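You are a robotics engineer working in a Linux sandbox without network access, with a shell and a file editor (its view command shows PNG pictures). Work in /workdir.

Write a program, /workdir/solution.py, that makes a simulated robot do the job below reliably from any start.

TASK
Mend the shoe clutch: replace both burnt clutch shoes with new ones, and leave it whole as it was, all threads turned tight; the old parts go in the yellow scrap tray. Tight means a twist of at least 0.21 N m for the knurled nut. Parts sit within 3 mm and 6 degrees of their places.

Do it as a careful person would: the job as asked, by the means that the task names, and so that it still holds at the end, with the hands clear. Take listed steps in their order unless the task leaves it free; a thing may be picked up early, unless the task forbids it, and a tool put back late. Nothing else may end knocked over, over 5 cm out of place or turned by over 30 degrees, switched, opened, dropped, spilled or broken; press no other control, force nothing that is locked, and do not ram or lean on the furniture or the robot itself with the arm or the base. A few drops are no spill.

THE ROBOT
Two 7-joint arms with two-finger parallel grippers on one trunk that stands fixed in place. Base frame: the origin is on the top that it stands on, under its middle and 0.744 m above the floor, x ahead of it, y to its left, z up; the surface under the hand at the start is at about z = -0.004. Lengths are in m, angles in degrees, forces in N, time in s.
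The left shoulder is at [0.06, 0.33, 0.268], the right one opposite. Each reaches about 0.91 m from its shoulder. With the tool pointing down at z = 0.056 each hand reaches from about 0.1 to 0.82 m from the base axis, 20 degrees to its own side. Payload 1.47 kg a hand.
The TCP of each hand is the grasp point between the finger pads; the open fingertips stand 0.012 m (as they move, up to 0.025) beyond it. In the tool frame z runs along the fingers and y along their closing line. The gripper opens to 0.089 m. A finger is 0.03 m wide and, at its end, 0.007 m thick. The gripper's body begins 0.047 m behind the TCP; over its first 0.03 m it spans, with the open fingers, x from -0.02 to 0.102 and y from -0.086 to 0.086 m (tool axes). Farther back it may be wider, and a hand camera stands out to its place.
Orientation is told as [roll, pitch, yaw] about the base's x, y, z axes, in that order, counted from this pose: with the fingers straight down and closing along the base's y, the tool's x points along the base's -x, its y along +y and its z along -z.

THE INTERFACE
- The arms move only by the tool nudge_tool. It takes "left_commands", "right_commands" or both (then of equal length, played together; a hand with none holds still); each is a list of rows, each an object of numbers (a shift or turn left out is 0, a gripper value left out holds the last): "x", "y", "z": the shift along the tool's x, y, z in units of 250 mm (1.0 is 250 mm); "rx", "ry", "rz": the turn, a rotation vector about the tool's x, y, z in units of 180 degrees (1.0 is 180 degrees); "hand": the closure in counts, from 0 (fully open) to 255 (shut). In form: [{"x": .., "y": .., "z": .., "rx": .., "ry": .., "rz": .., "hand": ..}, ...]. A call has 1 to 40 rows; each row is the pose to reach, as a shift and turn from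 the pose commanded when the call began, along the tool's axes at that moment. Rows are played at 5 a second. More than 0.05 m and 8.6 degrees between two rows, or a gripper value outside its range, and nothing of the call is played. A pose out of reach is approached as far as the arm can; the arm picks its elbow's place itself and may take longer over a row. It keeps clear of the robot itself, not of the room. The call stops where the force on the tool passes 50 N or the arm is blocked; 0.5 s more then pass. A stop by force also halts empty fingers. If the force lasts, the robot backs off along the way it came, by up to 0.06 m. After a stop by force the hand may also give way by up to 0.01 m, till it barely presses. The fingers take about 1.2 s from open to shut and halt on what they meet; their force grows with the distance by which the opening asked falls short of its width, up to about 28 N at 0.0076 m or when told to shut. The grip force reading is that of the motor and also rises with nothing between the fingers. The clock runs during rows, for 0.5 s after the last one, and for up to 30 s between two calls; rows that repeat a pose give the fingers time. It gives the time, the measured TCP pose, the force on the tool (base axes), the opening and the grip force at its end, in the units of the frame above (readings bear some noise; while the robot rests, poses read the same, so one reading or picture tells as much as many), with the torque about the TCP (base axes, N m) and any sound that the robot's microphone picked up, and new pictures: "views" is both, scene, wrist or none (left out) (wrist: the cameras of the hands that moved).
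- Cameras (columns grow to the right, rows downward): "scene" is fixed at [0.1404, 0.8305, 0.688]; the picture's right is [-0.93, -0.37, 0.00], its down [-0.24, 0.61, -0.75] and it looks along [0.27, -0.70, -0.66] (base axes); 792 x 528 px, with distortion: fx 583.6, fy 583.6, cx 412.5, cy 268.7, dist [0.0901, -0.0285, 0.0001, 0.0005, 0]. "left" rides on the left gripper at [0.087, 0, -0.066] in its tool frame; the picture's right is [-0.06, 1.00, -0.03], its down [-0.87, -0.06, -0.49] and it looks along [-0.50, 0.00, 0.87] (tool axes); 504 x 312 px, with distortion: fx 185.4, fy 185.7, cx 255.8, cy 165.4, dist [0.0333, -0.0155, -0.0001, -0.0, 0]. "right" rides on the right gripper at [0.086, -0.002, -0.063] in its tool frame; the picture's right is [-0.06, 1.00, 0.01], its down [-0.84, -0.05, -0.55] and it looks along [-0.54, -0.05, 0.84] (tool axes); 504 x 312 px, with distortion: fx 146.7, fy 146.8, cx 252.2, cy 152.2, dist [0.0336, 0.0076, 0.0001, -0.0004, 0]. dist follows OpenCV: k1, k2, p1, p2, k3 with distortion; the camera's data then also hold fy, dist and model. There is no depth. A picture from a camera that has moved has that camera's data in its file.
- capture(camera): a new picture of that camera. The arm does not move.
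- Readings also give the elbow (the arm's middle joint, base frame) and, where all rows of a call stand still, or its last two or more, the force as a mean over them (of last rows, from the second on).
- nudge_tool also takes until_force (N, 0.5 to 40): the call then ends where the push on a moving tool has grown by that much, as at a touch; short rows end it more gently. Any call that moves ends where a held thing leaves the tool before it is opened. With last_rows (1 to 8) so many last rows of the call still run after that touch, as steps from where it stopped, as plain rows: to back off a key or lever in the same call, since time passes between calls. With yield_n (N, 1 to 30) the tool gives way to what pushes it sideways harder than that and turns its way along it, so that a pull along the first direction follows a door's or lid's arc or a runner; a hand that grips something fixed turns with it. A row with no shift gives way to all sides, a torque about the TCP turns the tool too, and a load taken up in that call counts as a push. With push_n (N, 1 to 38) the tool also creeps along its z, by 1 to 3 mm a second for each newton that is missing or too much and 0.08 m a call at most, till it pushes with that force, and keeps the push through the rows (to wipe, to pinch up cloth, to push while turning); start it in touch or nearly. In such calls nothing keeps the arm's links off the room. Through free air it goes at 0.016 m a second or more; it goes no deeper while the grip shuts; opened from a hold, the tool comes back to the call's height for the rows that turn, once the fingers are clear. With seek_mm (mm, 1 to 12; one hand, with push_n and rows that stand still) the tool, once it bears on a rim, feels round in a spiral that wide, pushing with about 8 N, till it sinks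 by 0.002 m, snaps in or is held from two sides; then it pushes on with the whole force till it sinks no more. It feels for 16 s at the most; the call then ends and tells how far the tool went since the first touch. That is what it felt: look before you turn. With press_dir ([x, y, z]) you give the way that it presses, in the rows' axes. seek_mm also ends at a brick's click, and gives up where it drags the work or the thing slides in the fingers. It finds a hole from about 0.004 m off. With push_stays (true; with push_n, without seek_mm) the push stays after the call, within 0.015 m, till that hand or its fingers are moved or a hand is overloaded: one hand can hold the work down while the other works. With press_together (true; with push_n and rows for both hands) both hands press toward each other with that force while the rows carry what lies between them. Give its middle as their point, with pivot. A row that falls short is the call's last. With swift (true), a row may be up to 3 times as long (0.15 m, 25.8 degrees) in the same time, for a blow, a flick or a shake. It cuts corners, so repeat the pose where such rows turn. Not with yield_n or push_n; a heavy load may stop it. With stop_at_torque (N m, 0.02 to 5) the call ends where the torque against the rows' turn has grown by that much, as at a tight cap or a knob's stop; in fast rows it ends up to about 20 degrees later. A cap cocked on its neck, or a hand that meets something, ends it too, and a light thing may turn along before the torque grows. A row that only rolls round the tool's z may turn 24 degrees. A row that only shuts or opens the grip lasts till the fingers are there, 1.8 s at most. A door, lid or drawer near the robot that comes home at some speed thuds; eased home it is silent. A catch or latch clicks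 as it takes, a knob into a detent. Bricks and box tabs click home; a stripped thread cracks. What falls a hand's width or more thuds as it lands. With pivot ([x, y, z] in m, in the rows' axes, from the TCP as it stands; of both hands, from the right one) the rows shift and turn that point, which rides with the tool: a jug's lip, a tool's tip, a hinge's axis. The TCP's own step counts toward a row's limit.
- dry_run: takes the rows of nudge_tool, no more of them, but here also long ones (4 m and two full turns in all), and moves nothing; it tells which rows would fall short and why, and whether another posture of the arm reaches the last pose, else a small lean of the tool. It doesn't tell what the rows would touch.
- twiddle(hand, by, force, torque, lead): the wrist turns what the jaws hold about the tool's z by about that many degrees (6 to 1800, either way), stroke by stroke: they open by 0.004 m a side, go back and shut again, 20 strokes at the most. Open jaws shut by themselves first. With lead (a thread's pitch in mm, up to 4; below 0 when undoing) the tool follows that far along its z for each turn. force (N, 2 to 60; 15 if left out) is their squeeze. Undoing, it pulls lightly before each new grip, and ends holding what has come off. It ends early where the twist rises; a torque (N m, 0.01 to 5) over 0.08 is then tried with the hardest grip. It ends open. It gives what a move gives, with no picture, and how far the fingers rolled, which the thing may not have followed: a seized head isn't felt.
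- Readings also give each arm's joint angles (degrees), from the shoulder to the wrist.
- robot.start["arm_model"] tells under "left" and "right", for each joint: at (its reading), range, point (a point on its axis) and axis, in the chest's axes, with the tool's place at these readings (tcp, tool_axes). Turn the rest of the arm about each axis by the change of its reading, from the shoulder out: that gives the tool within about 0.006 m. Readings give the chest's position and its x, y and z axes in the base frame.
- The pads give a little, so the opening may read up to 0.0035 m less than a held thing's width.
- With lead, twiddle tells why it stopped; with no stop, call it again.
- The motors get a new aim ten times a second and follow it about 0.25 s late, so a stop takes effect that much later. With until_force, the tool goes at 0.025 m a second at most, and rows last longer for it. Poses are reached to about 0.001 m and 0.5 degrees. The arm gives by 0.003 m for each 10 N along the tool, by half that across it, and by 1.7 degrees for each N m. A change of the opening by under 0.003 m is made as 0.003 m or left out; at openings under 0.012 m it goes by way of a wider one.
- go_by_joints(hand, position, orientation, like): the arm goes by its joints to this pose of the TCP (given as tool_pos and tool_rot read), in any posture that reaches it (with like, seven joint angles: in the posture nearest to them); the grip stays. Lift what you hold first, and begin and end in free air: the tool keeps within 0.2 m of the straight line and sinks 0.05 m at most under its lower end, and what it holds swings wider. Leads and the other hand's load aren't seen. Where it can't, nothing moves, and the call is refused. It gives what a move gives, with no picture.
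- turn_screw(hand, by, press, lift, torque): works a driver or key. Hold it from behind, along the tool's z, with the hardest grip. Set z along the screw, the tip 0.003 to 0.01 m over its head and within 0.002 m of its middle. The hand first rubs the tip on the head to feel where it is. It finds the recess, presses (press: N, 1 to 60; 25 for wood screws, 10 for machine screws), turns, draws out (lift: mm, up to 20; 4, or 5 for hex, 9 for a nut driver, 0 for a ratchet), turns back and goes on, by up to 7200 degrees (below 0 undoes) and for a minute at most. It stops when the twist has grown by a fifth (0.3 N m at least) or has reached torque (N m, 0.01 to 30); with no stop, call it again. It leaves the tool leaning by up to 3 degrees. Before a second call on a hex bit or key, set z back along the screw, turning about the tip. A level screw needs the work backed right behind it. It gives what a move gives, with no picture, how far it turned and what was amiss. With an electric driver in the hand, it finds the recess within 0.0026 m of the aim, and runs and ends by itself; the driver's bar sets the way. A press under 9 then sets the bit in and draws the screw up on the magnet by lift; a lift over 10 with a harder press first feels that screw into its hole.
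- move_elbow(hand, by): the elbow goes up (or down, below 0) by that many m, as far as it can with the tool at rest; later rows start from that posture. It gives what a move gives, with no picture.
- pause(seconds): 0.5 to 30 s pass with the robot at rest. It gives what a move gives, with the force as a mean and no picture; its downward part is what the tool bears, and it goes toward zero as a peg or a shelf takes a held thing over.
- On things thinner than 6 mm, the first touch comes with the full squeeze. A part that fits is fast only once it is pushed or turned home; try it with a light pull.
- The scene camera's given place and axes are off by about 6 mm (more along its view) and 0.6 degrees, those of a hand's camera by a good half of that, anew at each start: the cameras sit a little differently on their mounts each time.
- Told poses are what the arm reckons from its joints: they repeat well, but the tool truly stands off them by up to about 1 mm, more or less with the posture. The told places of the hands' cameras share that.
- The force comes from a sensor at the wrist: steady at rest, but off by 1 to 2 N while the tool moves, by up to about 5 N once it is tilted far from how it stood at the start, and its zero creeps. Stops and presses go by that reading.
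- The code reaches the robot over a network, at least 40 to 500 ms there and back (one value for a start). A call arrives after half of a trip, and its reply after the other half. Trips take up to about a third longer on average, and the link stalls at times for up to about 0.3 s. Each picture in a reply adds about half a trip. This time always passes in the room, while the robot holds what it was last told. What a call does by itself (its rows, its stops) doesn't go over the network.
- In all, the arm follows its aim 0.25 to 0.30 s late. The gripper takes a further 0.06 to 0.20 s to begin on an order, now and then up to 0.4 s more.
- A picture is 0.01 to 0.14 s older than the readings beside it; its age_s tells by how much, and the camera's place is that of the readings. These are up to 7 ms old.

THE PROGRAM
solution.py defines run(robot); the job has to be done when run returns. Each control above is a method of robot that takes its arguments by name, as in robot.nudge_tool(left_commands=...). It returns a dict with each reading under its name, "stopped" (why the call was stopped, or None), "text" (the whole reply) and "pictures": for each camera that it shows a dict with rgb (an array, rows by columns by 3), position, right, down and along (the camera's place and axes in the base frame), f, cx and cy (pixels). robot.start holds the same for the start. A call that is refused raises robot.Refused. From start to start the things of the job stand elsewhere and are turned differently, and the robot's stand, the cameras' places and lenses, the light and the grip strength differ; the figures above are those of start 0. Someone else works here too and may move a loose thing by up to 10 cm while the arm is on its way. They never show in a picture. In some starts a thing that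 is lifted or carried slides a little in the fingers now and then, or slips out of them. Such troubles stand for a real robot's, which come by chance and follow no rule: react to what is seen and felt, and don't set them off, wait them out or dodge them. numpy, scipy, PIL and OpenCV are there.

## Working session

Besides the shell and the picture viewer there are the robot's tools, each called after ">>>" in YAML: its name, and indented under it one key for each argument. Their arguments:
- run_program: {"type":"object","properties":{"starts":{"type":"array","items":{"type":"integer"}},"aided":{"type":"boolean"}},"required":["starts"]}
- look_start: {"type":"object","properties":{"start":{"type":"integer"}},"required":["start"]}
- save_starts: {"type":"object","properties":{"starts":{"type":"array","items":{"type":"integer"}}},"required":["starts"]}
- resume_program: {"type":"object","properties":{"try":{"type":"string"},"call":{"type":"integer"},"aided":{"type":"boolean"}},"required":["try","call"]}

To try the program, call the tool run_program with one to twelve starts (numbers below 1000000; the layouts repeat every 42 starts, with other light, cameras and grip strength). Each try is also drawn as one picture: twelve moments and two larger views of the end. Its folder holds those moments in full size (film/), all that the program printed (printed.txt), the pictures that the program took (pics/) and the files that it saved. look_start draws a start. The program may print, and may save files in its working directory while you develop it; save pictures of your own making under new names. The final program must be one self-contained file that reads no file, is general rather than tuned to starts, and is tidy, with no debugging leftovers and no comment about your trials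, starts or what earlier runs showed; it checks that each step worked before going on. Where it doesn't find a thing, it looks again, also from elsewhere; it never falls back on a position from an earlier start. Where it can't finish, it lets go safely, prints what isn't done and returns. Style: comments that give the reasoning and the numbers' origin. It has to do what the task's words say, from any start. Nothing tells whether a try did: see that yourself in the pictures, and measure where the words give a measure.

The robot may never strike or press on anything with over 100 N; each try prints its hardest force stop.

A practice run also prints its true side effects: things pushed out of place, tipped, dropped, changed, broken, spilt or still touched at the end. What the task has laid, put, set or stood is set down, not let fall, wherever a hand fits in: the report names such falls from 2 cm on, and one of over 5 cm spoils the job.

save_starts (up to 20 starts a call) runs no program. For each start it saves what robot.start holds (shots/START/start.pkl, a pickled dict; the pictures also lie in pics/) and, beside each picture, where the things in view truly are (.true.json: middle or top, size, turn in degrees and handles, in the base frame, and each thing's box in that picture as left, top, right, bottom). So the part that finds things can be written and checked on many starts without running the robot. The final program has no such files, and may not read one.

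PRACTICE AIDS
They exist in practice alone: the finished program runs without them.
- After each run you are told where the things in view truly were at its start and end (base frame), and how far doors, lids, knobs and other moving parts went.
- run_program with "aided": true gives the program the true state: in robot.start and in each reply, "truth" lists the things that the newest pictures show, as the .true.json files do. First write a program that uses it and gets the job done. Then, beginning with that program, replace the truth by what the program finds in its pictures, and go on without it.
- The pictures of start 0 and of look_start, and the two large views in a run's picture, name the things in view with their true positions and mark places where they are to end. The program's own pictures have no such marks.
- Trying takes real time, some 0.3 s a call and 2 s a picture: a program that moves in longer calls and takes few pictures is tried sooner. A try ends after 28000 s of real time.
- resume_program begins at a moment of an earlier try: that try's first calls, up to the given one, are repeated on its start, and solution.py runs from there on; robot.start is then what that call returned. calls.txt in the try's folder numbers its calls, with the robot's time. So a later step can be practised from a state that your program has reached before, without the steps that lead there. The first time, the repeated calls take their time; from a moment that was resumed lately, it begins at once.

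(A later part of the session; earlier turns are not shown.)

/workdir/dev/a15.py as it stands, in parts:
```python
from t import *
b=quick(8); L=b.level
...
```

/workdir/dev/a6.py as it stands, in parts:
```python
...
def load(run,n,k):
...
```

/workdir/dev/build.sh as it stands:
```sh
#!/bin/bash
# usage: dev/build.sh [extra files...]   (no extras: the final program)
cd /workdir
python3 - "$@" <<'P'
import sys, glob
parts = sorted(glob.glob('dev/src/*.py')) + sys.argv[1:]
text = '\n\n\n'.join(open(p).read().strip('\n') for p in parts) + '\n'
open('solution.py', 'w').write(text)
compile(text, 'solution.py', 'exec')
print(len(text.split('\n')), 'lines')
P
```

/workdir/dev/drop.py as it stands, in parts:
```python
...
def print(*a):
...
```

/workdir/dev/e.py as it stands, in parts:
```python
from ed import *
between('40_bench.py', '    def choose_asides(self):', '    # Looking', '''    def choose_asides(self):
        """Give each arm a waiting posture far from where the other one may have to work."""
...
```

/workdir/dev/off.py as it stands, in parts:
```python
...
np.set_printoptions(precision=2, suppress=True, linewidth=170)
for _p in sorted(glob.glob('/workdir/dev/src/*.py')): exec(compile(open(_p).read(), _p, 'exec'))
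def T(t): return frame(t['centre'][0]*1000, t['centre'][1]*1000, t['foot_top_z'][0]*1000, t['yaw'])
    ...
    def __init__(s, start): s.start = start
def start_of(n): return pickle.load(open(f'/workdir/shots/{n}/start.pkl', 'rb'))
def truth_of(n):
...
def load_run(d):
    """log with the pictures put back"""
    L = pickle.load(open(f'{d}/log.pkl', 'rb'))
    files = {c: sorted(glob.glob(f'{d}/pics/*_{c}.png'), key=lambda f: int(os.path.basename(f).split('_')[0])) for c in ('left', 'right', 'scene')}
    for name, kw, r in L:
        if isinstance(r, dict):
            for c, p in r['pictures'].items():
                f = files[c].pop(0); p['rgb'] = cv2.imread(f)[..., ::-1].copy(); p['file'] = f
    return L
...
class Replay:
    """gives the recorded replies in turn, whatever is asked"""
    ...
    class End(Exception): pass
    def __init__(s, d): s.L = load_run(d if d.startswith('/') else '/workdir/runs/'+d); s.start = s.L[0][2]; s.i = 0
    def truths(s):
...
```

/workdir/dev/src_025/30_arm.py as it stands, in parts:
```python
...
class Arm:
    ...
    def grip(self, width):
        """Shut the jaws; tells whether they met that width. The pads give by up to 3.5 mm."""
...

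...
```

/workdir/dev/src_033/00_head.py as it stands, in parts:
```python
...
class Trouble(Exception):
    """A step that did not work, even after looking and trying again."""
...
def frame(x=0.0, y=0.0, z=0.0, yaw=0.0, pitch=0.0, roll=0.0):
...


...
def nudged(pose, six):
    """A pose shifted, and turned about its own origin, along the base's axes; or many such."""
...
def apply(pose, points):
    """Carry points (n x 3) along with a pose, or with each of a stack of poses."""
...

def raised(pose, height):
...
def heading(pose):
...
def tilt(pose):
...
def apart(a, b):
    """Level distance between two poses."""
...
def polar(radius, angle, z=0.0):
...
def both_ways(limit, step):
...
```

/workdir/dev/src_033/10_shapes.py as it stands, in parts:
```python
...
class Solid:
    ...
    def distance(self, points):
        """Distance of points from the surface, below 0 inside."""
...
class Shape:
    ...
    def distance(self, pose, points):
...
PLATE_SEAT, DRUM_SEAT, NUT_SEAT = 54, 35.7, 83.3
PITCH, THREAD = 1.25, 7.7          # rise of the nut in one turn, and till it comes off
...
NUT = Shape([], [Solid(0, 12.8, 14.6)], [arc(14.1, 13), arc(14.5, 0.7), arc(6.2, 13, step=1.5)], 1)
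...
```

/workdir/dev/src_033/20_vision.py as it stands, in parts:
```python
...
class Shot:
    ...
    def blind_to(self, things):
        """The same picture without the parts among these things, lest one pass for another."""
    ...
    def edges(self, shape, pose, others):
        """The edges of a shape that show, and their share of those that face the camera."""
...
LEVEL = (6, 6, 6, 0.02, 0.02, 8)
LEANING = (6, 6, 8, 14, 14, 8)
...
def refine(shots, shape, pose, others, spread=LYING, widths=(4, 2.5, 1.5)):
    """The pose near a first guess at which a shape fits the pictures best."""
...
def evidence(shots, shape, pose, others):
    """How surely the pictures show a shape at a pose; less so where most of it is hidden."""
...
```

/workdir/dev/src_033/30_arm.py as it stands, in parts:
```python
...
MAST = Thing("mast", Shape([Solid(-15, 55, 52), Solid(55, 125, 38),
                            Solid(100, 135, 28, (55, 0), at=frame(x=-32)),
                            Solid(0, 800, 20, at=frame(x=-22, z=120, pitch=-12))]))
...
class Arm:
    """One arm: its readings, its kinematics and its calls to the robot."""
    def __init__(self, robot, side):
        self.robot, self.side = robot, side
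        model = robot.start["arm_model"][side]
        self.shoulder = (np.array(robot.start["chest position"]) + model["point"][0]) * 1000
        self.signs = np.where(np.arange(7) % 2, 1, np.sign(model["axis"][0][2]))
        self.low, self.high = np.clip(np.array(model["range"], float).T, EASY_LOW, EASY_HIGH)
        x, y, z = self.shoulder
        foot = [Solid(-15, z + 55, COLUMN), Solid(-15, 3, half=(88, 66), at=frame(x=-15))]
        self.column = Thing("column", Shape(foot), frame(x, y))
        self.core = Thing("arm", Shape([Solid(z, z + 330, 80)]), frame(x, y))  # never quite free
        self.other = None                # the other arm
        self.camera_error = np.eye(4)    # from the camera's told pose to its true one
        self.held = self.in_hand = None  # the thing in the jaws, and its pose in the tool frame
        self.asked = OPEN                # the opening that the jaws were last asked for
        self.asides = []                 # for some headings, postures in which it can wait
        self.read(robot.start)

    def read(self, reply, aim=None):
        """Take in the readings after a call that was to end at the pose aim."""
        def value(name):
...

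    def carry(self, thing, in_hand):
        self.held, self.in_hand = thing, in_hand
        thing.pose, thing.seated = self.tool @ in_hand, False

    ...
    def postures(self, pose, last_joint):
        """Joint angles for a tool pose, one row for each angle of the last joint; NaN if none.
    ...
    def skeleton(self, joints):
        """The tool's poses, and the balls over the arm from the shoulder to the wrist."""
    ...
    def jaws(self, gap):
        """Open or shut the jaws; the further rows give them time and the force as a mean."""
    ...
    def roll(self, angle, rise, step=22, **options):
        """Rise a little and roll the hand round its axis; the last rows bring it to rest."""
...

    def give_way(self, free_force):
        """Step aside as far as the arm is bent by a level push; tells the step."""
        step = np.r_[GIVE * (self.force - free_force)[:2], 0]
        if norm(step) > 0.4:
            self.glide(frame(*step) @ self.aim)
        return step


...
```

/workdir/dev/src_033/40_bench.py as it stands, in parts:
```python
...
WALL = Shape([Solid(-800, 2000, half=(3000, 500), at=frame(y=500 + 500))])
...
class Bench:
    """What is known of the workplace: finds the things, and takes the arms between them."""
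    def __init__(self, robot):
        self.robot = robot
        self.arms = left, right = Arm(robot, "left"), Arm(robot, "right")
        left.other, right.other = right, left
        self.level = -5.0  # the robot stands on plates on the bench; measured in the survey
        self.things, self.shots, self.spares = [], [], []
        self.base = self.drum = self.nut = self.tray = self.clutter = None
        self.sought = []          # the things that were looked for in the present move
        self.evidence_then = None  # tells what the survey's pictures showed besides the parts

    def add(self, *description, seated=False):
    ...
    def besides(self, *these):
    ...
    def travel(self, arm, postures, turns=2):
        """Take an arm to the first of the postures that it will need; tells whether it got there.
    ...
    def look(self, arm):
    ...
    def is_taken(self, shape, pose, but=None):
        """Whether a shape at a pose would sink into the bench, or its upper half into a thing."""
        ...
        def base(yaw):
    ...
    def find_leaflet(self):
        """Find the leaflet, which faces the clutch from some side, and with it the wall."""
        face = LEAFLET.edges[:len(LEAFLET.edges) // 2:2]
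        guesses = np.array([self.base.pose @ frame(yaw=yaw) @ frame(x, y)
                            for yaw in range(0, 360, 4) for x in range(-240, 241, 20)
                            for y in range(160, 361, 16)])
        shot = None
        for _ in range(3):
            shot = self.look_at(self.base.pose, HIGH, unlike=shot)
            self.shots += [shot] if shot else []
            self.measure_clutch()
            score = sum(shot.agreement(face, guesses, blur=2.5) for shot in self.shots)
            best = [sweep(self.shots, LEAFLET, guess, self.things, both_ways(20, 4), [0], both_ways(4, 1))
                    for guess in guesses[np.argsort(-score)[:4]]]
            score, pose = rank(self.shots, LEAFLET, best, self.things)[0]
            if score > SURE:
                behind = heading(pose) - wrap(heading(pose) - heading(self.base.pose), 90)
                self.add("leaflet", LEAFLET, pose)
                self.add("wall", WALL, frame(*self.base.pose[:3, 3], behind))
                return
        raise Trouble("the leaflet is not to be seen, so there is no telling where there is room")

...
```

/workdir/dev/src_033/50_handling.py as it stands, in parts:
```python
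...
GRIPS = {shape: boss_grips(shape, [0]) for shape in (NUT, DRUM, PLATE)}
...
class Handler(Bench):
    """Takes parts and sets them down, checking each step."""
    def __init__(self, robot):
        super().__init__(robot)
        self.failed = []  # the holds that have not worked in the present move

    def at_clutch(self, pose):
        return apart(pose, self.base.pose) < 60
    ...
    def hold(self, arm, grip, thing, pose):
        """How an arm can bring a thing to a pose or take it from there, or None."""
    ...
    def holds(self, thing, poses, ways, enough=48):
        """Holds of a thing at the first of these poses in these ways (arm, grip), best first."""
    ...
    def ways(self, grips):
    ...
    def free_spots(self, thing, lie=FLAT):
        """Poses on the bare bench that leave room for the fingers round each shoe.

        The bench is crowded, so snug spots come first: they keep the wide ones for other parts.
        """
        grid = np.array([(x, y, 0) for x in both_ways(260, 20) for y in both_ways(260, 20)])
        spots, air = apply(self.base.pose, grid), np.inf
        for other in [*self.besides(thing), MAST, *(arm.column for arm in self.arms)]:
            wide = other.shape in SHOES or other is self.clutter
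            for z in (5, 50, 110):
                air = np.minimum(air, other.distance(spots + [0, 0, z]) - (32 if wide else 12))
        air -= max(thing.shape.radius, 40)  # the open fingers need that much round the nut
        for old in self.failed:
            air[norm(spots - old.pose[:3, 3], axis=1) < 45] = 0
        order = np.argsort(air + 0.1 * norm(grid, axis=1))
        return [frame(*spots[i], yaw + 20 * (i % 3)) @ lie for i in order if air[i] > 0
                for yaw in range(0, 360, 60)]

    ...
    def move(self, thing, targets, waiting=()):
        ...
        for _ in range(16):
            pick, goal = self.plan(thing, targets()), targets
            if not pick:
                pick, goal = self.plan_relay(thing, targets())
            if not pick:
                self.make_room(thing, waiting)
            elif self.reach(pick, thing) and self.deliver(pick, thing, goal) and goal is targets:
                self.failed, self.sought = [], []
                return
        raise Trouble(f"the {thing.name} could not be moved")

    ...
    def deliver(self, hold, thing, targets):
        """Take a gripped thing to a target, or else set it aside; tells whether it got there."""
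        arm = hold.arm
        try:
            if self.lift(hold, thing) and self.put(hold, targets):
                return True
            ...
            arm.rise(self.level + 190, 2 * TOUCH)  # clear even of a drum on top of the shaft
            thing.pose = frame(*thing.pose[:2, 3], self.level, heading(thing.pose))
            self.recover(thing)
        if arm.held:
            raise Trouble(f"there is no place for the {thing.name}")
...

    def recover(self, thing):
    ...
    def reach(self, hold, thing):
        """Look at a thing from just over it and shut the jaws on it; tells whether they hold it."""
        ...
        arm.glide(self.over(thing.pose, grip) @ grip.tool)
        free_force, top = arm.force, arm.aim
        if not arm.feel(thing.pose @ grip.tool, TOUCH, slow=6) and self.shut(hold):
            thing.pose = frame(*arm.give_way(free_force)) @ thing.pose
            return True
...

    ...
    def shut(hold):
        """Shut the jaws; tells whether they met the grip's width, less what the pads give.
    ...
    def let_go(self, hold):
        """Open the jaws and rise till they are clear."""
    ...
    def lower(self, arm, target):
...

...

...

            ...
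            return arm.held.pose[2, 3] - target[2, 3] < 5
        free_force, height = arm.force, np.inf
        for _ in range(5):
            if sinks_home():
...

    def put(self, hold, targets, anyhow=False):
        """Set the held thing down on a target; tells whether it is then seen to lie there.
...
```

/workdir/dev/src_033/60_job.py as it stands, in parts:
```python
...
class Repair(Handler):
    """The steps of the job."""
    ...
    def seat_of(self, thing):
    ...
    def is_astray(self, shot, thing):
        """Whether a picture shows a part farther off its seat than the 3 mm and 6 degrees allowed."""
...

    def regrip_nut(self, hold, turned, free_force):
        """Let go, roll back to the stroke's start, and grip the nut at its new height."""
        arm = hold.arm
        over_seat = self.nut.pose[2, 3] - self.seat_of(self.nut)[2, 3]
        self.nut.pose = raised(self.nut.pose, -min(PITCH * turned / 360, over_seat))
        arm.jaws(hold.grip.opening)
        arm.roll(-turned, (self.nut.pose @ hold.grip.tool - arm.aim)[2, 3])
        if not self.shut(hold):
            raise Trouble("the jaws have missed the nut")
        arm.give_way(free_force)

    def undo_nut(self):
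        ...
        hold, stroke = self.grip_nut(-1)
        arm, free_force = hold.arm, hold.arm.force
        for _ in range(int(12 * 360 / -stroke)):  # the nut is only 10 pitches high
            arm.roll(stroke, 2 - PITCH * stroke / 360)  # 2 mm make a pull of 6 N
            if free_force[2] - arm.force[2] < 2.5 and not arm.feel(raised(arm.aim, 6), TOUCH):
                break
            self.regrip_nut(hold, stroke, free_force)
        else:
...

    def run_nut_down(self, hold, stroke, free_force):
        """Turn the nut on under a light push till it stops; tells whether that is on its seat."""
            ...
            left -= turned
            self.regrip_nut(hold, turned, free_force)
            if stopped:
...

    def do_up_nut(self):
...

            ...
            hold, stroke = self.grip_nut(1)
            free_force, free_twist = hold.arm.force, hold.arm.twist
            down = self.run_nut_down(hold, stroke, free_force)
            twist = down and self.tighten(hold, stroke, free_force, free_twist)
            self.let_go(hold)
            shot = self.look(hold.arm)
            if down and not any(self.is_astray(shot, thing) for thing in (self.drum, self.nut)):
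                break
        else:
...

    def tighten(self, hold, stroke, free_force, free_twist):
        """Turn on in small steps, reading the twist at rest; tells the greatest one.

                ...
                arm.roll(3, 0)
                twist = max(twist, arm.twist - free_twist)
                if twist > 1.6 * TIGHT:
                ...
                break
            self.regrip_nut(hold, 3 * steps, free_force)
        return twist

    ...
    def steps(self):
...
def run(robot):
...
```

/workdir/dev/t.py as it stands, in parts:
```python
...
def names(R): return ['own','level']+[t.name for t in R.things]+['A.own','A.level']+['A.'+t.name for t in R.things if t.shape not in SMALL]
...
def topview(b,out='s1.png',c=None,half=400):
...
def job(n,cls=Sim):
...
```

```bash
cd /workdir/dev && cat t.py | head -70; grep -E "REACH|BROUGHT|reached" ../runs/033_start1039/notes.txt | cut -c1-120
cat > e17.py <<'E'
from off import *
import off
lk=Bench.likeliest
def likeliest(s,shots,thing,around,reach,cell):
    r=lk(s,shots,thing,around,reach,cell)
    tr=[t for t in R.L[R.i][2].get('truth') or [] if 'nut' in t['name']]
    print(R.i,'likeliest',thing.name,r[0],None if r[1] is None else r[1][:3,3],[(t['centre'],t['tilt']) for t in tr])
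    p=s.seat_of(thing)@frame(z=THREAD); o=s.besides(thing)
    for sp in (LEVEL,LEANING):
        q=refine(shots,NUT,p,o,spread=sp); bl=[x.blind_to(o) for x in shots]
        print('   ',q[:3,3],tilt(q),'ev',[round(evidence([x],NUT,q,o),2) for x in shots],'blind',[round(evidence([x],NUT,q,o),2) for x in bl],'then',s.evidence_then(NUT,q),'taken',s.is_taken(NUT,q,thing))
    return r
Bench.likeliest=likeliest
R=Replay('033_start1042')
try: off.run(R)
except R.End as e: print('end',e)
E
OMP_NUM_THREADS=1 python3 e17.py
```

```text
"""whole job on the kinematic stand-in"""
from kinsim import *
import time, traceback
S_=lambda arm: type('S',(),dict(hand=arm.hand(), arm=arm))
class Sim(Repair):
    def look(s, arm): return S_(arm)
    def track(s,*a,**k): return True
    def take_stock(s,*a,**k): return False
    def realign(s,*a): pass
    def measure_in_hand(s,*a): pass
    def measure_clutch(s): pass
    def survey(s): pass
    def undo_nut(s):
        h,st=s.grip_nut(-1); s.o+='N%d '%st; s.undone=2300; s.lift(h,s.nut); s.put(h,lambda: s.free_spots(s.nut))
    def do_up_nut(s):
        s.move(s.nut,lambda:[s.seat_of(s.nut)@frame(z=8,yaw=y) for y in range(0,360,30)]); h,st=s.grip_nut(1); s.o+='N%d '%st
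    def find_plate(s):
        s.look_round(s.base.pose,CLOSE); s.hub.pose=s.base.pose@frame(yaw=30); s.plate.pose=raised(s.hub.pose,PLATE_SEAT)
    def find_burnt_shoes(s):
        s.look_round(s.base.pose,CLOSE); s.things.remove(s.old_shoes); P=[s.hub.pose @ frame(*polar(SHOE_MIDDLE, slot, HUB_TOP), slot) for slot in SLOTS]
        s.burnt=[s.add('burnt shoe',BURNT_SHOE,p,seated=True) for p in P[:2]]; s.add('good',NEW_SHOE,P[2],seated=True); [s.note_seat(x) for x in s.burnt]
    def reach(s,h,t):
        s.robot.width=h.grip.width; s.o+='%s%s%.0f'%(t.name[0],h.arm.side[0].upper(),h.cost); return super().reach(h,t)
    def lower(s,arm,target,*a):
        s.o+='>%s '%('C' if s.at_clutch(target) else 'T' if apart(target,s.tray.pose)<40 else 'p'); arm.glide(target@inv(arm.in_hand)); return True
    def check_work(s): pass
def names(R): return ['own','level']+[t.name for t in R.things]+['A.own','A.level']+['A.'+t.name for t in R.things if t.shape not in SMALL]
def tight(R,q,lim=14): return {n:round(float(v)) for n,v in zip(names(R),R.around(np.atleast_2d(q)).min(0)) if v<lim}
def topview(b,out='s1.png',c=None,half=400):
    c=b.base.pose[:2,3] if c is None else c; k=400/half
    g=np.stack(np.meshgrid(np.linspace(half,-half,400)+c[0],np.linspace(half,-half,400)+c[1],indexing='ij'),-1); im=np.full((400,400,3),255,np.uint8)
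    for z,col in ((250,(235,235,200)),(120,(200,200,200)),(2,(120,160,120)),(16,(60,60,200)),(40,(0,0,0))):
        P=np.concatenate([g,np.full((400,400,1),z+b.level)],-1).reshape(-1,3)
        for t in b.things+[MAST]+[a.column for a in b.arms]: im[(t.distance(P)<1).reshape(400,400)]=col
    im=cv2.resize(im,None,fx=2,fy=2,interpolation=0)
    for a,col in zip(b.arms,((255,0,0),(0,140,255))):
        B=a.limbs(a.joints).shape
        for p,r in zip(B.centres,B.radii): cv2.circle(im,(int(400-(p[1]-c[1])*k),int(400-(p[0]-c[0])*k)),int(r*k),col,1)
    cv2.imwrite(out,im)
def job(n,cls=Sim):
    t=time.time(); k,b,rest = setup(n,cls); b.o=''
    b.add('wall', WALL, b.base.pose); [b.list_asides(a) for a in b.arms]; rest()
    try:
        for name,f in b.steps(): f()
    except Trouble as e: b.o+=' !!'+name+': '+str(e)
    print(n,b.o,'| %d calls %.0f deg %.0fs high %s'%(k.calls,k.deg,time.time()-t,[int(h) for h in sorted(k.high)[::-2] if h>150]),flush=True); return b
def why(b,thing,grips,pose=None,lim=1,top=12):
    out=[]; pose=thing.pose if pose is None else pose
    for arm in b.arms:
        for gi,g in enumerate(grips):
            R=b.room(arm,g.opening,None,[thing]); tools=np.array([b.over(pose,g)@g.tool,pose@g.tool]); h=R.around_hand(tools).min(0); N=names(R)
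            J=np.stack([arm.postures(t,np.arange(-170,171,2.)) for t in tools],1); ok=np.isfinite(arm.strain(J).max(1))
            if ok.any():
                a=R.around_arm(J[ok].reshape(-1,7)).reshape(ok.sum(),2,-1).min(1); i=a.min(1).argmax(); h=np.r_[h,a[i]]; q=J[ok][i,1].round()
            out.append((h.min() if ok.any() else h.min()-100,arm.side[0],gi,{n:round(float(v)) for n,v in zip(N,h) if v<lim},q if ok.any() else 'no posture'))
    for o in sorted(out,key=lambda o:-o[0])[:top]: print(*o[1:])
def quick(n):
    k,b,rest = setup(n,Sim); b.o=''; b.add('wall', WALL, b.base.pose); [b.list_asides(a) for a in b.arms]; rest()
    b.look_round=lambda *a: []; b.prepare(); b.things.remove(b.drum); b.things.remove(b.nut); b.find_plate(); b.things.remove(b.plate); b.find_burnt_shoes(); del b.look_round; return b
if __name__=='__main__':
    for n in [int(a) for a in sys.argv[1:]]: job(n)
[41] t=88.0 REACH nut right cost 61.73 [216.02 252.82  78.13]
[51] t=109.3 reached True nut right cost 61.73 [216.09 253.28  78.37]
[106] t=247.3 BROUGHT [111.7  169.52  -4.93] -100.00 tilt 0.00
[110] t=257.0 REACH drum right cost 61.38 [216.33 253.5   30.77]
[120] t=280.6 reached True drum right cost 61.38 [216.45 252.82  30.62]
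[126] t=321.8 BROUGHT [ -1.87 124.83  -5.08] 60.00 tilt 0.00
[143] t=358.8 REACH nut right cost 54.72 [111.82 170.25  -4.93]
[148] t=371.4 reached True nut right cost 54.72 [112.58 170.66  -4.93]
[152] t=377.8 BROUGHT [124.   110.45  -4.79] -100.00 tilt 0.00
Note: the drum slipped out of the fingers; looking for it.
466 likeliest drum 0.664926805185929 [271.76 175.66  26.08] [([0.198, 0.053, -0.002], 0)]
    [272.67 176.65  33.77] 0.0 ev [np.float64(0.0), np.float64(0.0)] blind [np.float64(0.0), np.float64(0.0)] then 0.0 taken True
    [272.67 176.65  33.77] 0.0 ev [np.float64(0.0), np.float64(0.0)] blind [np.float64(0.0), np.float64(0.0)] then 0.0 taken True
Note: the nut slipped out of the fingers; looking for it.
675 likeliest nut 0.12718650739482584 [272.75 175.51  83.95] [([0.272, 0.176, 0.088], 0)]
    [271.47 175.9   83.8 ] 0.00014949574107909298 ev [np.float64(0.64), np.float64(0.66)] blind [np.float64(0.08), np.float64(0.23)] then -0.0032023217361695946 taken False
    [270.99 177.08  83.72] 6.412412309147427 ev [np.float64(0.7), np.float64(0.69)] blind [np.float64(0.09), np.float64(0.24)] then -0.003964031765698796 taken False
679 likeliest nut 0.12109095333988487 [225.36 128.84  28.83] [([0.272, 0.176, 0.088], 0)]
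    [271.61 176.14  81.35] 5.836965134420458e-05 ev [np.float64(0.58), np.float64(0.67)] blind [np.float64(0.03), np.float64(0.25)] then -0.017173858483886684 taken False
    [271.22 174.04  81.3 ] 9.197328603302717 ev [np.float64(0.65), np.float64(0.65)] blind [np.float64(0.02), np.float64(0.29)] then -0.024379153214515524 taken False
696 likeliest nut 0.36701927355768166 [271.5  175.8   80.02] [([0.272, 0.176, 0.088], 0)]
    [271.58 176.18  80.49] 5.83009260150697e-05 ev [np.float64(0.04), np.float64(0.58), np.float64(0.55), np.float64(0.0), np.float64(0.62)] blind [np.float64(0.03), np.float64(0.36), np.float64(0.46), np.float64(0.0), np.float64(0.38)] then -0.022335215018936625 taken False
    [271.57 175.96  79.94] 4.284702174259648 ev [np.float64(0.08), np.float64(0.67), np.float64(0.53), np.float64(0.0), np.float64(0.61)] blind [np.float64(0.05), np.float64(0.4), np.float64(0.44), np.float64(0.0), np.float64(0.36)] then -0.02270324394243465 taken False
704 likeliest nut 0.2508023420447314 [272.63 176.69  83.56] [([0.272, 0.176, 0.088], 0)]
    [271.68 175.78  83.38] 0.0001244695396361264 ev [np.float64(0.62), np.float64(0.71)] blind [np.float64(0.21), np.float64(0.37)] then -0.0005925900576603176 taken False
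    [271.74 177.36  83.89] 8.22633681503371 ev [np.float64(0.68), np.float64(0.77)] blind [np.float64(0.21), np.float64(0.4)] then -0.005616582251935165 taken False
Stopped: the nut is not to be seen. Not done: tighten the nut, check the tray.
```

```bash
cd /workdir/dev && cat > e18.py <<'E'
from off import *
import off, re
src=open('t.py').read()
exec(src[src.index('def names'):src.index('def job')]+src[src.index('def why'):src.index('def quick')])
mr=Handler.make_room; N=[0]
def make_room(s,thing,waiting):
    N[0]+=1; print('make_room',R.i,thing.name)
    print('picks',[(h.arm.side,round(h.cost)) for h in s.holds(thing,[thing.pose],s.ways(GRIPS[thing.shape]))])
    sp=s.free_spots(thing); print('spots',[tuple(p[:2,3].round()) for p in sp[::6]].__repr__().replace('np.float64',''))
    print('clutter',len(s.clutter.shape.centres))
    topview(s,'s%d.png'%N[0],half=450)
    return mr(s,thing,waiting)
Handler.make_room=make_room
R=Replay('033_start1039')
try: off.run(R)
except R.End as e: print('end',e)
E
OMP_NUM_THREADS=1 python3 e18.py
```

```text
make_room 143 side plate
picks [('right', 87), ('right', 90), ('right', 93), ('right', 93), ('right', 96), ('right', 97), ('right', 99), ('right', 99), ('right', 102), ('right', 103), ('right', 105), ('right', 109), ('right', 111), ('right', 119), ('right', 120), ('right', 120), ('right', 121), ('right', 123), ('right', 131), ('right', 151)]
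spots [((206.0), (394.0)), ((338.0), (545.0)), ((279.0), (532.0)), ((318.0), (541.0)), ((299.0), (536.0)), ((-53.0), (461.0)), ((-34.0), (465.0)), ((25.0), (478.0)), ((-73.0), (457.0)), ((-14.0), (469.0)), ((5.0), (474.0)), ((-93.0), (453.0))]
clutter 134
make_room 156 side plate
picks [('right', 90), ('right', 91), ('right', 93), ('right', 96), ('right', 96), ('right', 97), ('right', 98), ('right', 99), ('right', 102), ('right', 102), ('right', 104), ('right', 108), ('right', 110), ('right', 119), ('right', 120), ('right', 120), ('right', 120), ('right', 122), ('right', 131), ('right', 151)]
spots [((206.0), (394.0)), ((338.0), (545.0)), ((279.0), (532.0)), ((318.0), (541.0)), ((299.0), (536.0)), ((-53.0), (461.0)), ((-34.0), (465.0)), ((25.0), (478.0)), ((-73.0), (457.0)), ((-14.0), (469.0)), ((5.0), (474.0)), ((-93.0), (453.0))]
clutter 134
Stopped: no hand has room to move the side plate. Not done: take off the side plate, find the burnt shoes, lay the burnt shoes in the tray, fit the new shoes, put back the side plate, put back the drum, tighten the nut, check the tray.
```

View /workdir/dev/s1.png

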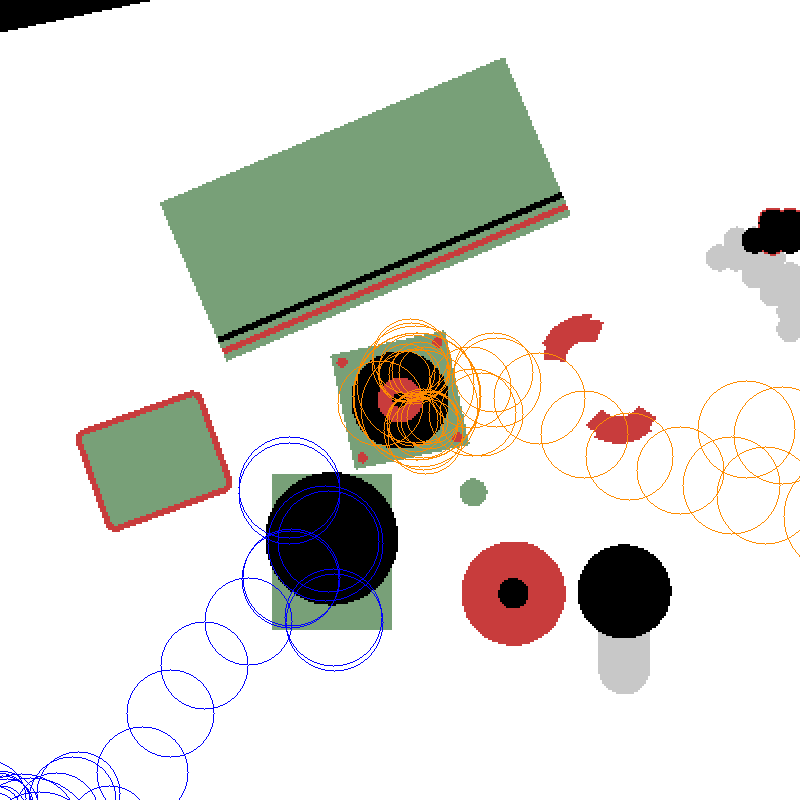

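```bash
cd /workdir/dev && cat kinsim.py all.sh; cat > e19.py <<'E'
from off import *
L=pickle.load(open('lay.pkl','rb')); print(len(L))
P=[]; names={}
for n,(b,T_) in L.items():
    for i,(name,p,size) in T_.items():
        names.setdefault(name,[]).append((p[0,3],p[1,3],*size))
for k,v in names.items():
    v=np.array(v); print(k,len(v),'x %.0f..%.0f y %.0f..%.0f'%(v[:,0].min(),v[:,0].max(),v[:,1].min(),v[:,1].max()),v[0,2:])
E
python3 e19.py
```

```text
"""a robot without physics or pictures, for checking the planning"""
from off import *
LAY = pickle.load(open('/workdir/dev/lay.pkl','rb'))
class Kin:
    class Refused(Exception): pass
    def __init__(s, n):
        s.start = start_of(n); s.r = {k: v for k, v in s.start.items() if k != 'pictures'}; s.calls = 0; s.deg = 0; s.high = [0]
        s.arms = {k: Arm(s, k) for k in ('left', 'right')}
    def put(s, side, q):
        tool = s.arms[side].skeleton(q)[0]
        s.r[side+'_joint angles'] = q; s.r[side+'_tool_pos'] = tool[:3, 3]/1000
        s.r[side+'_tool_rot'] = Rotation.from_matrix((tool@DOWN)[:3, :3]).as_euler('xyz', degrees=True)
        s.arms[side].read(s.r); return dict(s.r)
    def go_by_joints(s, hand, position, orientation, like):
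        b = getattr(s,'b',None); a = b and b.arms[hand == 'right']
        if a and a.held: s.high.append(a.skeleton(np.linspace(a.joints, like, 9))[0][:,2,3].max() - (a.tool - a.held.pose)[2,3] - b.level)
        s.calls += 1; s.deg += np.abs(np.array(like)-s.r[hand+'_joint angles']).max(); return s.put(hand, np.array(like))
    def nudge_tool(s, **kw):
        side = 'left' if 'left_commands' in kw else 'right'; c = kw[side+'_commands'][-1]; a = s.arms[side]
        h = kw[side+'_commands'][0].get('hand')
        if h is not None: s.r[side+'_finger_gap'] = max(.0889*(1-h/255), getattr(s,'width',0)/1000)
        six = np.array([c[k] for k in ('x','y','z','rx','ry','rz')])*[250,250,250,180,180,180]
        q = a.postures(a.tool@change(six), np.arange(-175,175,.5)); want = a.joints.copy(); want[6] += six[5]*a.signs[6]
        return s.put(side, q[np.nan_to_num(norm(q-want,axis=1),nan=1e9).argmin()])
def setup(n, cls=Bench):
    k = Kin(n); b = k.b = cls(k); base, rel = LAY[n]; b.level = base[2,3]
    for a in b.arms: a.glide(raised(a.tool, max(HIGH - a.tool[2, 3], 15))); a.aside = a.joints
    b.base = b.add('base', BASE, base, seated=True); b.drum = b.add('drum', DRUM, raised(base, DRUM_SEAT), seated=True); b.nut = b.add('nut', NUT, raised(base, NUT_SEAT), seated=True)
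    def rest():
        for nm, p, size in rel.values():
            if nm == 'leaflet': b.add(nm, LEAFLET, base@p)
            elif 'tray' in nm: b.tray = b.add('tray', TRAY, base@p)
            elif 'shoe' in nm: b.spares.append(b.add('new shoe', NEW_SHOE, base@p))
            else: b.add(nm, Shape([Solid(0, size[2]*1000+10, 10, half=(size[0]*500, size[1]*500))]), base@p)
        if n % 42 == 23: b.add('leaflet', LEAFLET, frame(390,102,b.level,-109))
    return k, b, rest
#!/bin/bash
cd /workdir/dev; export OMP_NUM_THREADS=1; L="${@:-$(seq 0 41)}"
echo $L | tr ' ' '\n' | xargs -P 2 -I{} sh -c 'timeout 100 python3 t.py {} || echo {} TIMEOUT' > tall.txt 2>&1
sed 's/^\([0-9]*\) n[^|!]*/\1 /; s/ calls//; s/ deg//; s/ high//' tall.txt | sort -n | paste - - - -
104
relined clutch shoe 206 x -135..362 y -213..161 [0.04 0.08 0.02]
leaflet 106 x -131..851 y 192..317 [0.42 0.19 0.27]
yellow scrap tray 104 x -320..-271 y -40..16 [0.15 0.12 0.03]
wheel hood 69 x 364..508 y -69..61 [0.03 0.13 0.13]
peg holder 29 x 420..518 y 10..104 [0.15 0.08 0.03]
tool rest 33 x 475..573 y -29..118 [0.05 0.03 0.06]
```

```bash
cd /workdir/dev && cat ed.py && cat > /tmp/p1.py <<'E'
import sys; sys.path.insert(0,'/workdir/dev')
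def sub(f,a,b,n=1):
    p='/workdir/dev/src/'+f; s=open(p).read(); assert s.count(a)==n,(f,a,s.count(a)); open(p,'w').write(s.replace(a,b))
A,B,H,J='30_arm.py','40_bench.py','50_handling.py','60_job.py'
sub(A,'''        self.read(robot.start)

''','''        self.read(robot.start)
        self.tare()

''')
sub(A,'''    def carry(self, thing, in_hand):''','''    def tare(self):
        """Note the readings of a hand that touches nothing: their zero creeps."""
        self.free_force, self.free_twist = self.force, self.twist

    def carry(self, thing, in_hand):''')
sub(A,'def give_way(self, free_force):','def give_way(self):')
sub(A,'(self.force - free_force)[:2]','(self.force - self.free_force)[:2]')
sub(H,'''        free_force, top = arm.force, arm.aim
''','''        arm.tare()
        top = arm.aim
''')
sub(H,'give_way(free_force)','give_way()',2)
sub(H,'''        free_force, height = arm.force, np.inf
''','''        arm.tare()
        height = np.inf
''')
sub(J,'''    def regrip_nut(self, hold, turned, free_force):
        """Let go, roll back to the stroke's start, and grip the nut at its new height."""
        arm = hold.arm
        over_seat = self.nut.pose[2, 3] - self.seat_of(self.nut)[2, 3]
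        self.nut.pose = raised(self.nut.pose, -min(PITCH * turned / 360, over_seat))
        arm.jaws(hold.grip.opening)
        arm.roll(-turned, (self.nut.pose @ hold.grip.tool - arm.aim)[2, 3])
        if not self.shut(hold):
            raise Trouble("the jaws have missed the nut")
        arm.give_way(free_force)
''','''    def regrip_nut(self, hold, turned):
        """Let go, roll back to the stroke's start, and grip the nut at its new height."""
        arm, height = hold.arm, (self.nut.pose - self.seat_of(self.nut))[2, 3]
        self.nut.pose = raised(self.nut.pose, np.clip(-PITCH * turned / 360, -height, THREAD - height))
        arm.jaws(hold.grip.opening)
        arm.roll(-turned, (self.nut.pose @ hold.grip.tool - arm.aim)[2, 3])
        arm.tare()
        if not self.shut(hold):
            raise Trouble("the jaws have missed the nut")
        arm.give_way()
''')
sub(J,'''        arm, free_force = hold.arm, hold.arm.force
''','''        arm = hold.arm
''')
sub(J,'if free_force[2] - arm.force[2] < 2.5','if arm.free_force[2] - arm.force[2] < 2.5')
sub(J,'self.regrip_nut(hold, stroke, free_force)','self.regrip_nut(hold, stroke)')
sub(J,'def run_nut_down(self, hold, stroke, free_force):','def run_nut_down(self, hold, stroke):')
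sub(J,'self.regrip_nut(hold, turned, free_force)','self.regrip_nut(hold, turned)')
sub(J,'''            free_force, free_twist = hold.arm.force, hold.arm.twist
            down = self.run_nut_down(hold, stroke, free_force)
            twist = down and self.tighten(hold, stroke, free_force, free_twist)
            self.let_go(hold)
            shot = self.look(hold.arm)
            if down and not any(self.is_astray(shot, thing) for thing in (self.drum, self.nut)):
''','''            down = self.run_nut_down(hold, stroke)
            twist = down and self.tighten(hold, stroke)
            self.let_go(hold)
            if down and not self.is_astray(self.look(hold.arm), self.drum):
''')
sub(J,'def tighten(self, hold, stroke, free_force, free_twist):','def tighten(self, hold, stroke):')
sub(J,'arm.twist - free_twist','arm.twist - arm.free_twist')
sub(J,'self.regrip_nut(hold, 3 * steps, free_force)','self.regrip_nut(hold, 3 * steps)')
# slip onto the shaft
sub(H,'''            thing.pose = frame(*thing.pose[:2, 3], self.level, heading(thing.pose))
            self.recover(thing)
''','''            if thing is self.nut and apart(thing.pose, self.base.pose) < 6:
                # On the shaft it shows against the drum's boss only from as near as for a grip.
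                thing.pose = raised(self.base.pose, NUT_SEAT + THREAD)
            else:
                thing.pose = frame(*thing.pose[:2, 3], self.level, heading(thing.pose))
                self.recover(thing)
''')
# cramped
sub(H,'''        self.failed = []  # the holds that have not worked in the present move
''','''        self.failed = []      # the holds that have not worked in the present move
        self.cramped = False  # whether the present move has to make do with worse spots
''')
sub(H,'''        grid = np.array([(x, y, 0) for x in both_ways(260, 20) for y in both_ways(260, 20)])
        spots, air = apply(self.base.pose, grid), np.inf
        for other in [*self.besides(thing), MAST, *(arm.column for arm in self.arms)]:
            wide = other.shape in SHOES or other is self.clutter
            for z in (5, 50, 110):
                air = np.minimum(air, other.distance(spots + [0, 0, z]) - (32 if wide else 12))
''','''        length, leeway = (340, 0.5) if self.cramped else (260, 1)
        grid = np.array([(x, y, 0) for x in both_ways(length, 20) for y in both_ways(260, 20)])
        spots, air = apply(frame(*self.base.pose[:3, 3], heading(self.wall.pose)), grid), np.inf
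        for other in [*self.besides(thing), MAST, *(arm.column for arm in self.arms)]:
            margin = leeway * (32 if other.shape in SHOES or other is self.clutter else 12)
            for z in (5, 50, 110):
                air = np.minimum(air, other.distance(spots + [0, 0, z]) - margin)
''')
sub(H,'''            if not pick:
                self.make_room(thing, waiting)
            elif self.reach(pick, thing) and self.deliver(pick, thing, goal) and goal is targets:
                self.failed, self.sought = [], []
''','''            if not pick:
                self.cramped = not self.cramped
                if not self.cramped:  # not even the worse spots would do
                    self.make_room(thing, waiting)
            elif self.reach(pick, thing) and self.deliver(pick, thing, goal) and goal is targets:
                self.failed, self.sought, self.cramped = [], [], False
''')
sub(B,'self.base = self.drum = self.nut = self.tray = self.clutter = None','self.base = self.drum = self.nut = self.tray = self.wall = self.clutter = None')
sub(B,'self.add("wall", WALL,','self.wall = self.add("wall", WALL,')
E
python3 /tmp/p1.py && sed -i "s/b.add('wall', WALL, b.base.pose)/b.wall = b.add('wall', WALL, b.base.pose)/; s/def check_work(s): pass/def check_tray(s): pass/" t.py && grep -n "free_force" src/*.py
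cat > addlay.py <<'E'
"""add the layouts of recorded aided runs to lay.pkl"""
from off import *
LAY=pickle.load(open('lay.pkl','rb'))
for d in sorted(x for a in sys.argv[1:] for x in glob.glob('/workdir/runs/'+a)):
    n=int(d.split('start')[1])
    if n in LAY or not os.path.exists(d+'/log.pkl'): continue
    L=pickle.load(open(d+'/log.pkl','rb')); tr={}
    for _,_,r in L[:42]:
        for t in (isinstance(r,dict) and r.get('truth') or []):
            if 'centre' in t and not any(k[0]==t['name'] and norm(np.subtract(k[1:],t['centre'][:2]))<.02 for k in tr): tr[(t['name'],*t['centre'][:2])]=t
    tr=list(tr.values()); base=[t for t in tr if abs(t['size'][0]-.13)<.005 and abs(t['size'][1]-.13)<.005]
    b=T(base[0]); rel={i:(t['name'],inv(b)@T(t),t['size']) for i,t in enumerate(tr) if apart(T(t),b)>70}
    print(n,base[0]['name'],[(v[0][:7],*v[1][:2,3].round().astype(int).tolist()) for v in rel.values()])
    LAY[n]=b,rel; os.makedirs(f'/workdir/shots/{n}',exist_ok=True); pickle.dump(L[0][2],open(f'/workdir/shots/{n}/start.pkl','wb'))
pickle.dump(LAY,open('lay.pkl','wb'))
E
cp lay.pkl lay0.pkl; python3 addlay.py '030_*' '032_*' '033_*' | cut -c1-220
```

```text
def sub(path, old, new):
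    path = '/workdir/dev/src/' + path if not path.startswith(('/', '.')) else path
    s = open(path).read()
    assert s.count(old) == 1, (path, s.count(old), old)
    open(path, 'w').write(s.replace(old, new))
def between(path, a, b, new):
    path = '/workdir/dev/src/' + path if not path.startswith(('/', '.')) else path
    s = open(path).read()
    i = s.index(a); j = s.index(b, i) if b else len(s)
    open(path, 'w').write(s[:i] + new + s[j:])
src/30_arm.py:83:        self.free_force, self.free_twist = self.force, self.twist
src/30_arm.py:220:        step = np.r_[GIVE * (self.force - self.free_force)[:2], 0]
src/60_job.py:93:            if arm.free_force[2] - arm.force[2] < 2.5 and not arm.feel(raised(arm.aim, 6), TOUCH):Traceback (most recent call last):
  File "/workdir/dev/addlay.py", line 12, in <module>
    b=T(base[0]); rel={i:(t['name'],inv(b)@T(t),t['size']) for i,t in enumerate(tr) if apart(T(t),b)>70}
        ~~~~^^^
IndexError: list index out of range
```

```bash
cd /workdir/dev && python3 - <<'E'
import pickle
L=pickle.load(open('/workdir/runs/033_start1039/log.pkl','rb')); seen=set()
for _,_,r in L[:42]:
    for t in (isinstance(r,dict) and r.get('truth') or []):
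        if t['name'] not in seen: seen.add(t['name']); print({k:v for k,v in t.items() if k in('name','centre','size','yaw','top','foot_top_z')})
LAY=pickle.load(open('lay.pkl','rb')); print(LAY[31][0])
E
grep -ln "lay.pkl" *.py; grep -n "lay.pkl" a*.py | head
```

```text
{'name': 'side plate', 'centre': [0.216, 0.252, 0.055], 'size': [0.094, 0.093, 0.013], 'yaw': -78.0, 'foot_top_z': [0.049, 0.062]}
{'name': 'clutch drum', 'centre': [0.216, 0.253, 0.054], 'size': [0.116, 0.116, 0.047], 'yaw': -78.0, 'foot_top_z': [0.031, 0.078]}
{'name': 'relined clutch shoe', 'centre': [0.287, 0.06, 0.005], 'size': [0.038, 0.077, 0.02], 'yaw': 32.0, 'foot_top_z': [-0.005, 0.015]}
{'name': 'knurled nut', 'centre': [0.216, 0.253, 0.084], 'size': [0.03, 0.029, 0.013], 'yaw': -78.0, 'foot_top_z': [0.078, 0.091]}
{'name': 'burnt clutch shoe', 'centre': [0.239, 0.228, 0.039], 'size': [0.035, 0.077, 0.02], 'yaw': -48.0, 'foot_top_z': [0.029, 0.049]}
{'name': 'leaflet', 'centre': [0.433, 0.293, 0.128], 'size': [0.42, 0.193, 0.265], 'yaw': -67.0, 'foot_top_z': [-0.005, 0.26]}
{'name': 'wheel hood', 'centre': [0.351, -0.193, 0.067], 'size': [0.032, 0.13, 0.128], 'yaw': -77.0, 'foot_top_z': [0.0, 0.134]}
{'name': 'yellow scrap tray', 'centre': [0.15, 0.531, 0.009], 'size': [0.15, 0.12, 0.028], 'yaw': -70.0, 'foot_top_z': [-0.005, 0.023]}
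{'name': 'peg holder', 'centre': [0.423, -0.233, 0.012], 'size': [0.15, 0.08, 0.034], 'yaw': -77.0, 'foot_top_z': [-0.005, 0.029]}
{'name': 'tool rest', 'centre': [0.436, -0.286, 0.034], 'size': [0.048, 0.032, 0.059], 'yaw': -77.0, 'foot_top_z': [0.005, 0.064]}
[[ 2.07911691e-01  9.78147601e-01  0.00000000e+00  2.16000000e+02]
 [-9.78147601e-01  2.07911691e-01  0.00000000e+00  2.53000000e+02]
 [ 0.00000000e+00  0.00000000e+00  1.00000000e+00 -5.70000000e+00]
 [ 0.00000000e+00  0.00000000e+00  0.00000000e+00  1.00000000e+00]]
a14.py
addlay.py
e19.py
kinsim.py
a14.py:2:L=pickle.load(open('lay.pkl','rb')); out=[]
addlay.py:1:"""add the layouts of recorded aided runs to lay.pkl"""
addlay.py:3:LAY=pickle.load(open('lay.pkl','rb'))
addlay.py:15:pickle.dump(LAY,open('lay.pkl','wb'))
```

```bash
cd /workdir/dev && rm addlay.py && cat > e18.py <<'E'
from off import *
import off, re, time
src=open('t.py').read()
exec(src[src.index('def names'):src.index('def job')]+src[src.index('def why'):src.index('def quick')])
pl=Handler.plan
def plan(s,thing,targets):
    t=time.time(); r=pl(s,thing,targets); print(R.i,'plan',thing.name,s.cramped,len(targets),r and (r.arm.side,round(r.cost),r.arm.skeleton(r.postures[-1])[0][:3,3]),round(time.time()-t,1)); return r
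Handler.plan=plan
R=Replay('033_start1039')
try: off.run(R)
except R.End as e: print('end',e)
E
OMP_NUM_THREADS=1 python3 e18.py
```

```text
end 79 go_by_joints
```

```bash
cd /workdir/dev && python3 - <<'E'
s=open('e18.py').read()
s=s.replace("R=Replay","""tare=Arm.tare
Arm.tare=lambda a: sys._getframe(1).f_code.co_name=='regrip_nut' or tare(a)
gn=Repair.grip_nut
def grip_nut(s,way):
    r=gn(s,way); tare(r[0].arm); return r
Repair.grip_nut=grip_nut
R=Replay""")
open('e18.py','w').write(s)
E
OMP_NUM_THREADS=1 python3 e18.py
```

```text
end 105 go_by_joints
```

```bash
cd /workdir/dev && python3 - <<'E'
s=open('e18.py').read()
s=s.replace("R=Replay","""fs=Handler.free_spots
def free_spots(s,*a):
    w=s.wall
    if not s.cramped: s.wall=s.base
    r=fs(s,*a); s.wall=w; return r
Handler.free_spots=free_spots
R=Replay""")
open('e18.py','w').write(s)
E
OMP_NUM_THREADS=1 python3 e18.py
```

```text
110 plan drum False 108 ('right', 61, array([  9.74, 167.96,  55.47])) 0.6
143 plan side plate False 72 None 1.7
143 plan side plate True 900 ('right', 87, array([127.92,  91.04,  24.78])) 0.3
end 145 go_by_joints
```

```bash
cd /workdir/dev && python3 - <<'E'
s=open('e18.py').read()
s=s.replace("from off import *","from t import *").replace("try: off.run(R)\nexcept R.End as e: print('end',e)","""b=Repair(R); steps=b.steps()
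for n,f in steps[:4]: f()
k=Kin(31); k.b=b
for a in b.arms: k.put(a.side,a.joints); k.r[a.side+'_finger_gap']=a.gap/1000; a.robot=k
b.robot=k; b.__class__=Sim; b.o=''; b.hub.pose
for n,f in b.steps()[4:]: f(); print(n,b.o)
""")
open('e18.py','w').write(s)
E
OMP_NUM_THREADS=1 python3 e18.py
```

```text
110 plan drum False 108 ('right', 61, array([  9.74, 167.96,  55.47])) 0.5
143 plan side plate False 72 None 1.7
143 plan side plate True 900 ('right', 87, array([127.92,  91.04,  24.78])) 0.3
take off the side plate sR87>p 
find the burnt shoes sR87>p 
143 plan burnt shoe False 12 ('left', 302, array([131.67, 524.66,  22.96])) 0.2
143 plan burnt shoe False 6 None 0.0
143 plan burnt shoe False 6 ('left', 59, array([172.25, 539.11,  19.43])) 0.2
lay the burnt shoes in the tray sR87>p bL302>T bR117>p bL59>T 
143 plan new shoe False 2 ('right', 48, array([227.56, 288.67,  49.58])) 0.1
143 plan new shoe False 1 ('right', 78, array([179.56, 244.91,  49.58])) 0.1
fit the new shoes sR87>p bL302>T bR117>p bL59>T nR48>C nR78>C 
143 plan side plate False 1 ('right', 45, array([216.19, 252.93,  78.78])) 0.2
put back the side plate sR87>p bL302>T bR117>p bL59>T nR48>C nR78>C sR45>C 
143 plan drum False 1 ('right', 7, array([216.19, 252.93,  91.32])) 0.2
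put back the drum sR87>p bL302>T bR117>p bL59>T nR48>C nR78>C sR45>C dR7>C 
143 plan nut False 12 ('right', 53, array([216.19, 252.93, 113.43])) 0.5
tighten the nut sR87>p bL302>T bR117>p bL59>T nR48>C nR78>C sR45>C dR7>C nR53>C nR74N175 
check the tray sR87>p bL302>T bR117>p bL59>T nR48>C nR78>C sR45>C dR7>C nR53>C nR74N175 
```

```bash
cd /workdir/dev && cat > st.py <<'E'
"""planning stress test: jitter, and a loose thing moved by 70-90 mm while the arm is on its way. usage: st.py LAYOUT SEED"""
from t import *
import t as _t
n,seed=int(sys.argv[1]),int(sys.argv[2]); G=np.random.default_rng(1000*seed+n)
base,rel=LAY[n]; J=lambda: frame(*G.normal(size=2)*1.5,0,G.normal()*.7)
LAY[n]=base@J(),{i:(nm,p@J(),sz) for i,(nm,p,sz) in rel.items()}
class Moved(Sim):
    when=G.integers(5)
    def reach(s,h,t):
        if not t.seated:
            s.when-=1
            if s.when==-1:
                for _ in range(200):
                    p=nudged(t.pose,[*polar(G.uniform(60,95),G.uniform(0,360)),0,0,G.uniform(-25,25)]); P=apply(p,t.shape.edges[:,:3])
                    if all(o.distance(P).min()>8 for o in [*s.besides(t),MAST,*(a.column for a in s.arms)]):
                        s.o+='(%s %d,%d)'%(t.name[:2],*p[:2,3]); t.pose=p; s.travel(h.arm,h.postures); return False
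        return super().reach(h,t)
b=job(n,Moved)
if len(sys.argv)>3: topview(b)
E
cat > st.sh <<'E'
#!/bin/bash
cd /workdir/dev; export OMP_NUM_THREADS=1
python3 -c "import pickle; print('\n'.join(map(str,pickle.load(open('lay.pkl','rb')))))" | xargs -P ${2:-1} -I{} sh -c "timeout 300 python3 st.py {} $1 || echo {} TIMEOUT" > st$1.txt 2>&1
E
chmod +x st.sh; OMP_NUM_THREADS=1 python3 st.py 31 0; cd ..; dev/build.sh dev/rec.py; rm -rf dev/src_034; cp -r dev/src dev/src_034
nohup dev/st.sh 0 1 >/dev/null 2>&1 &
```

```text
31 nR61N-175 >p dR55>p sR94>p bL199>T bL253>T nR46>C nR60>C (si 153,44)sR44>C dR5>C nR55>C nR67N175  | 51 calls 3249 deg 7s high []
2185 lines
```

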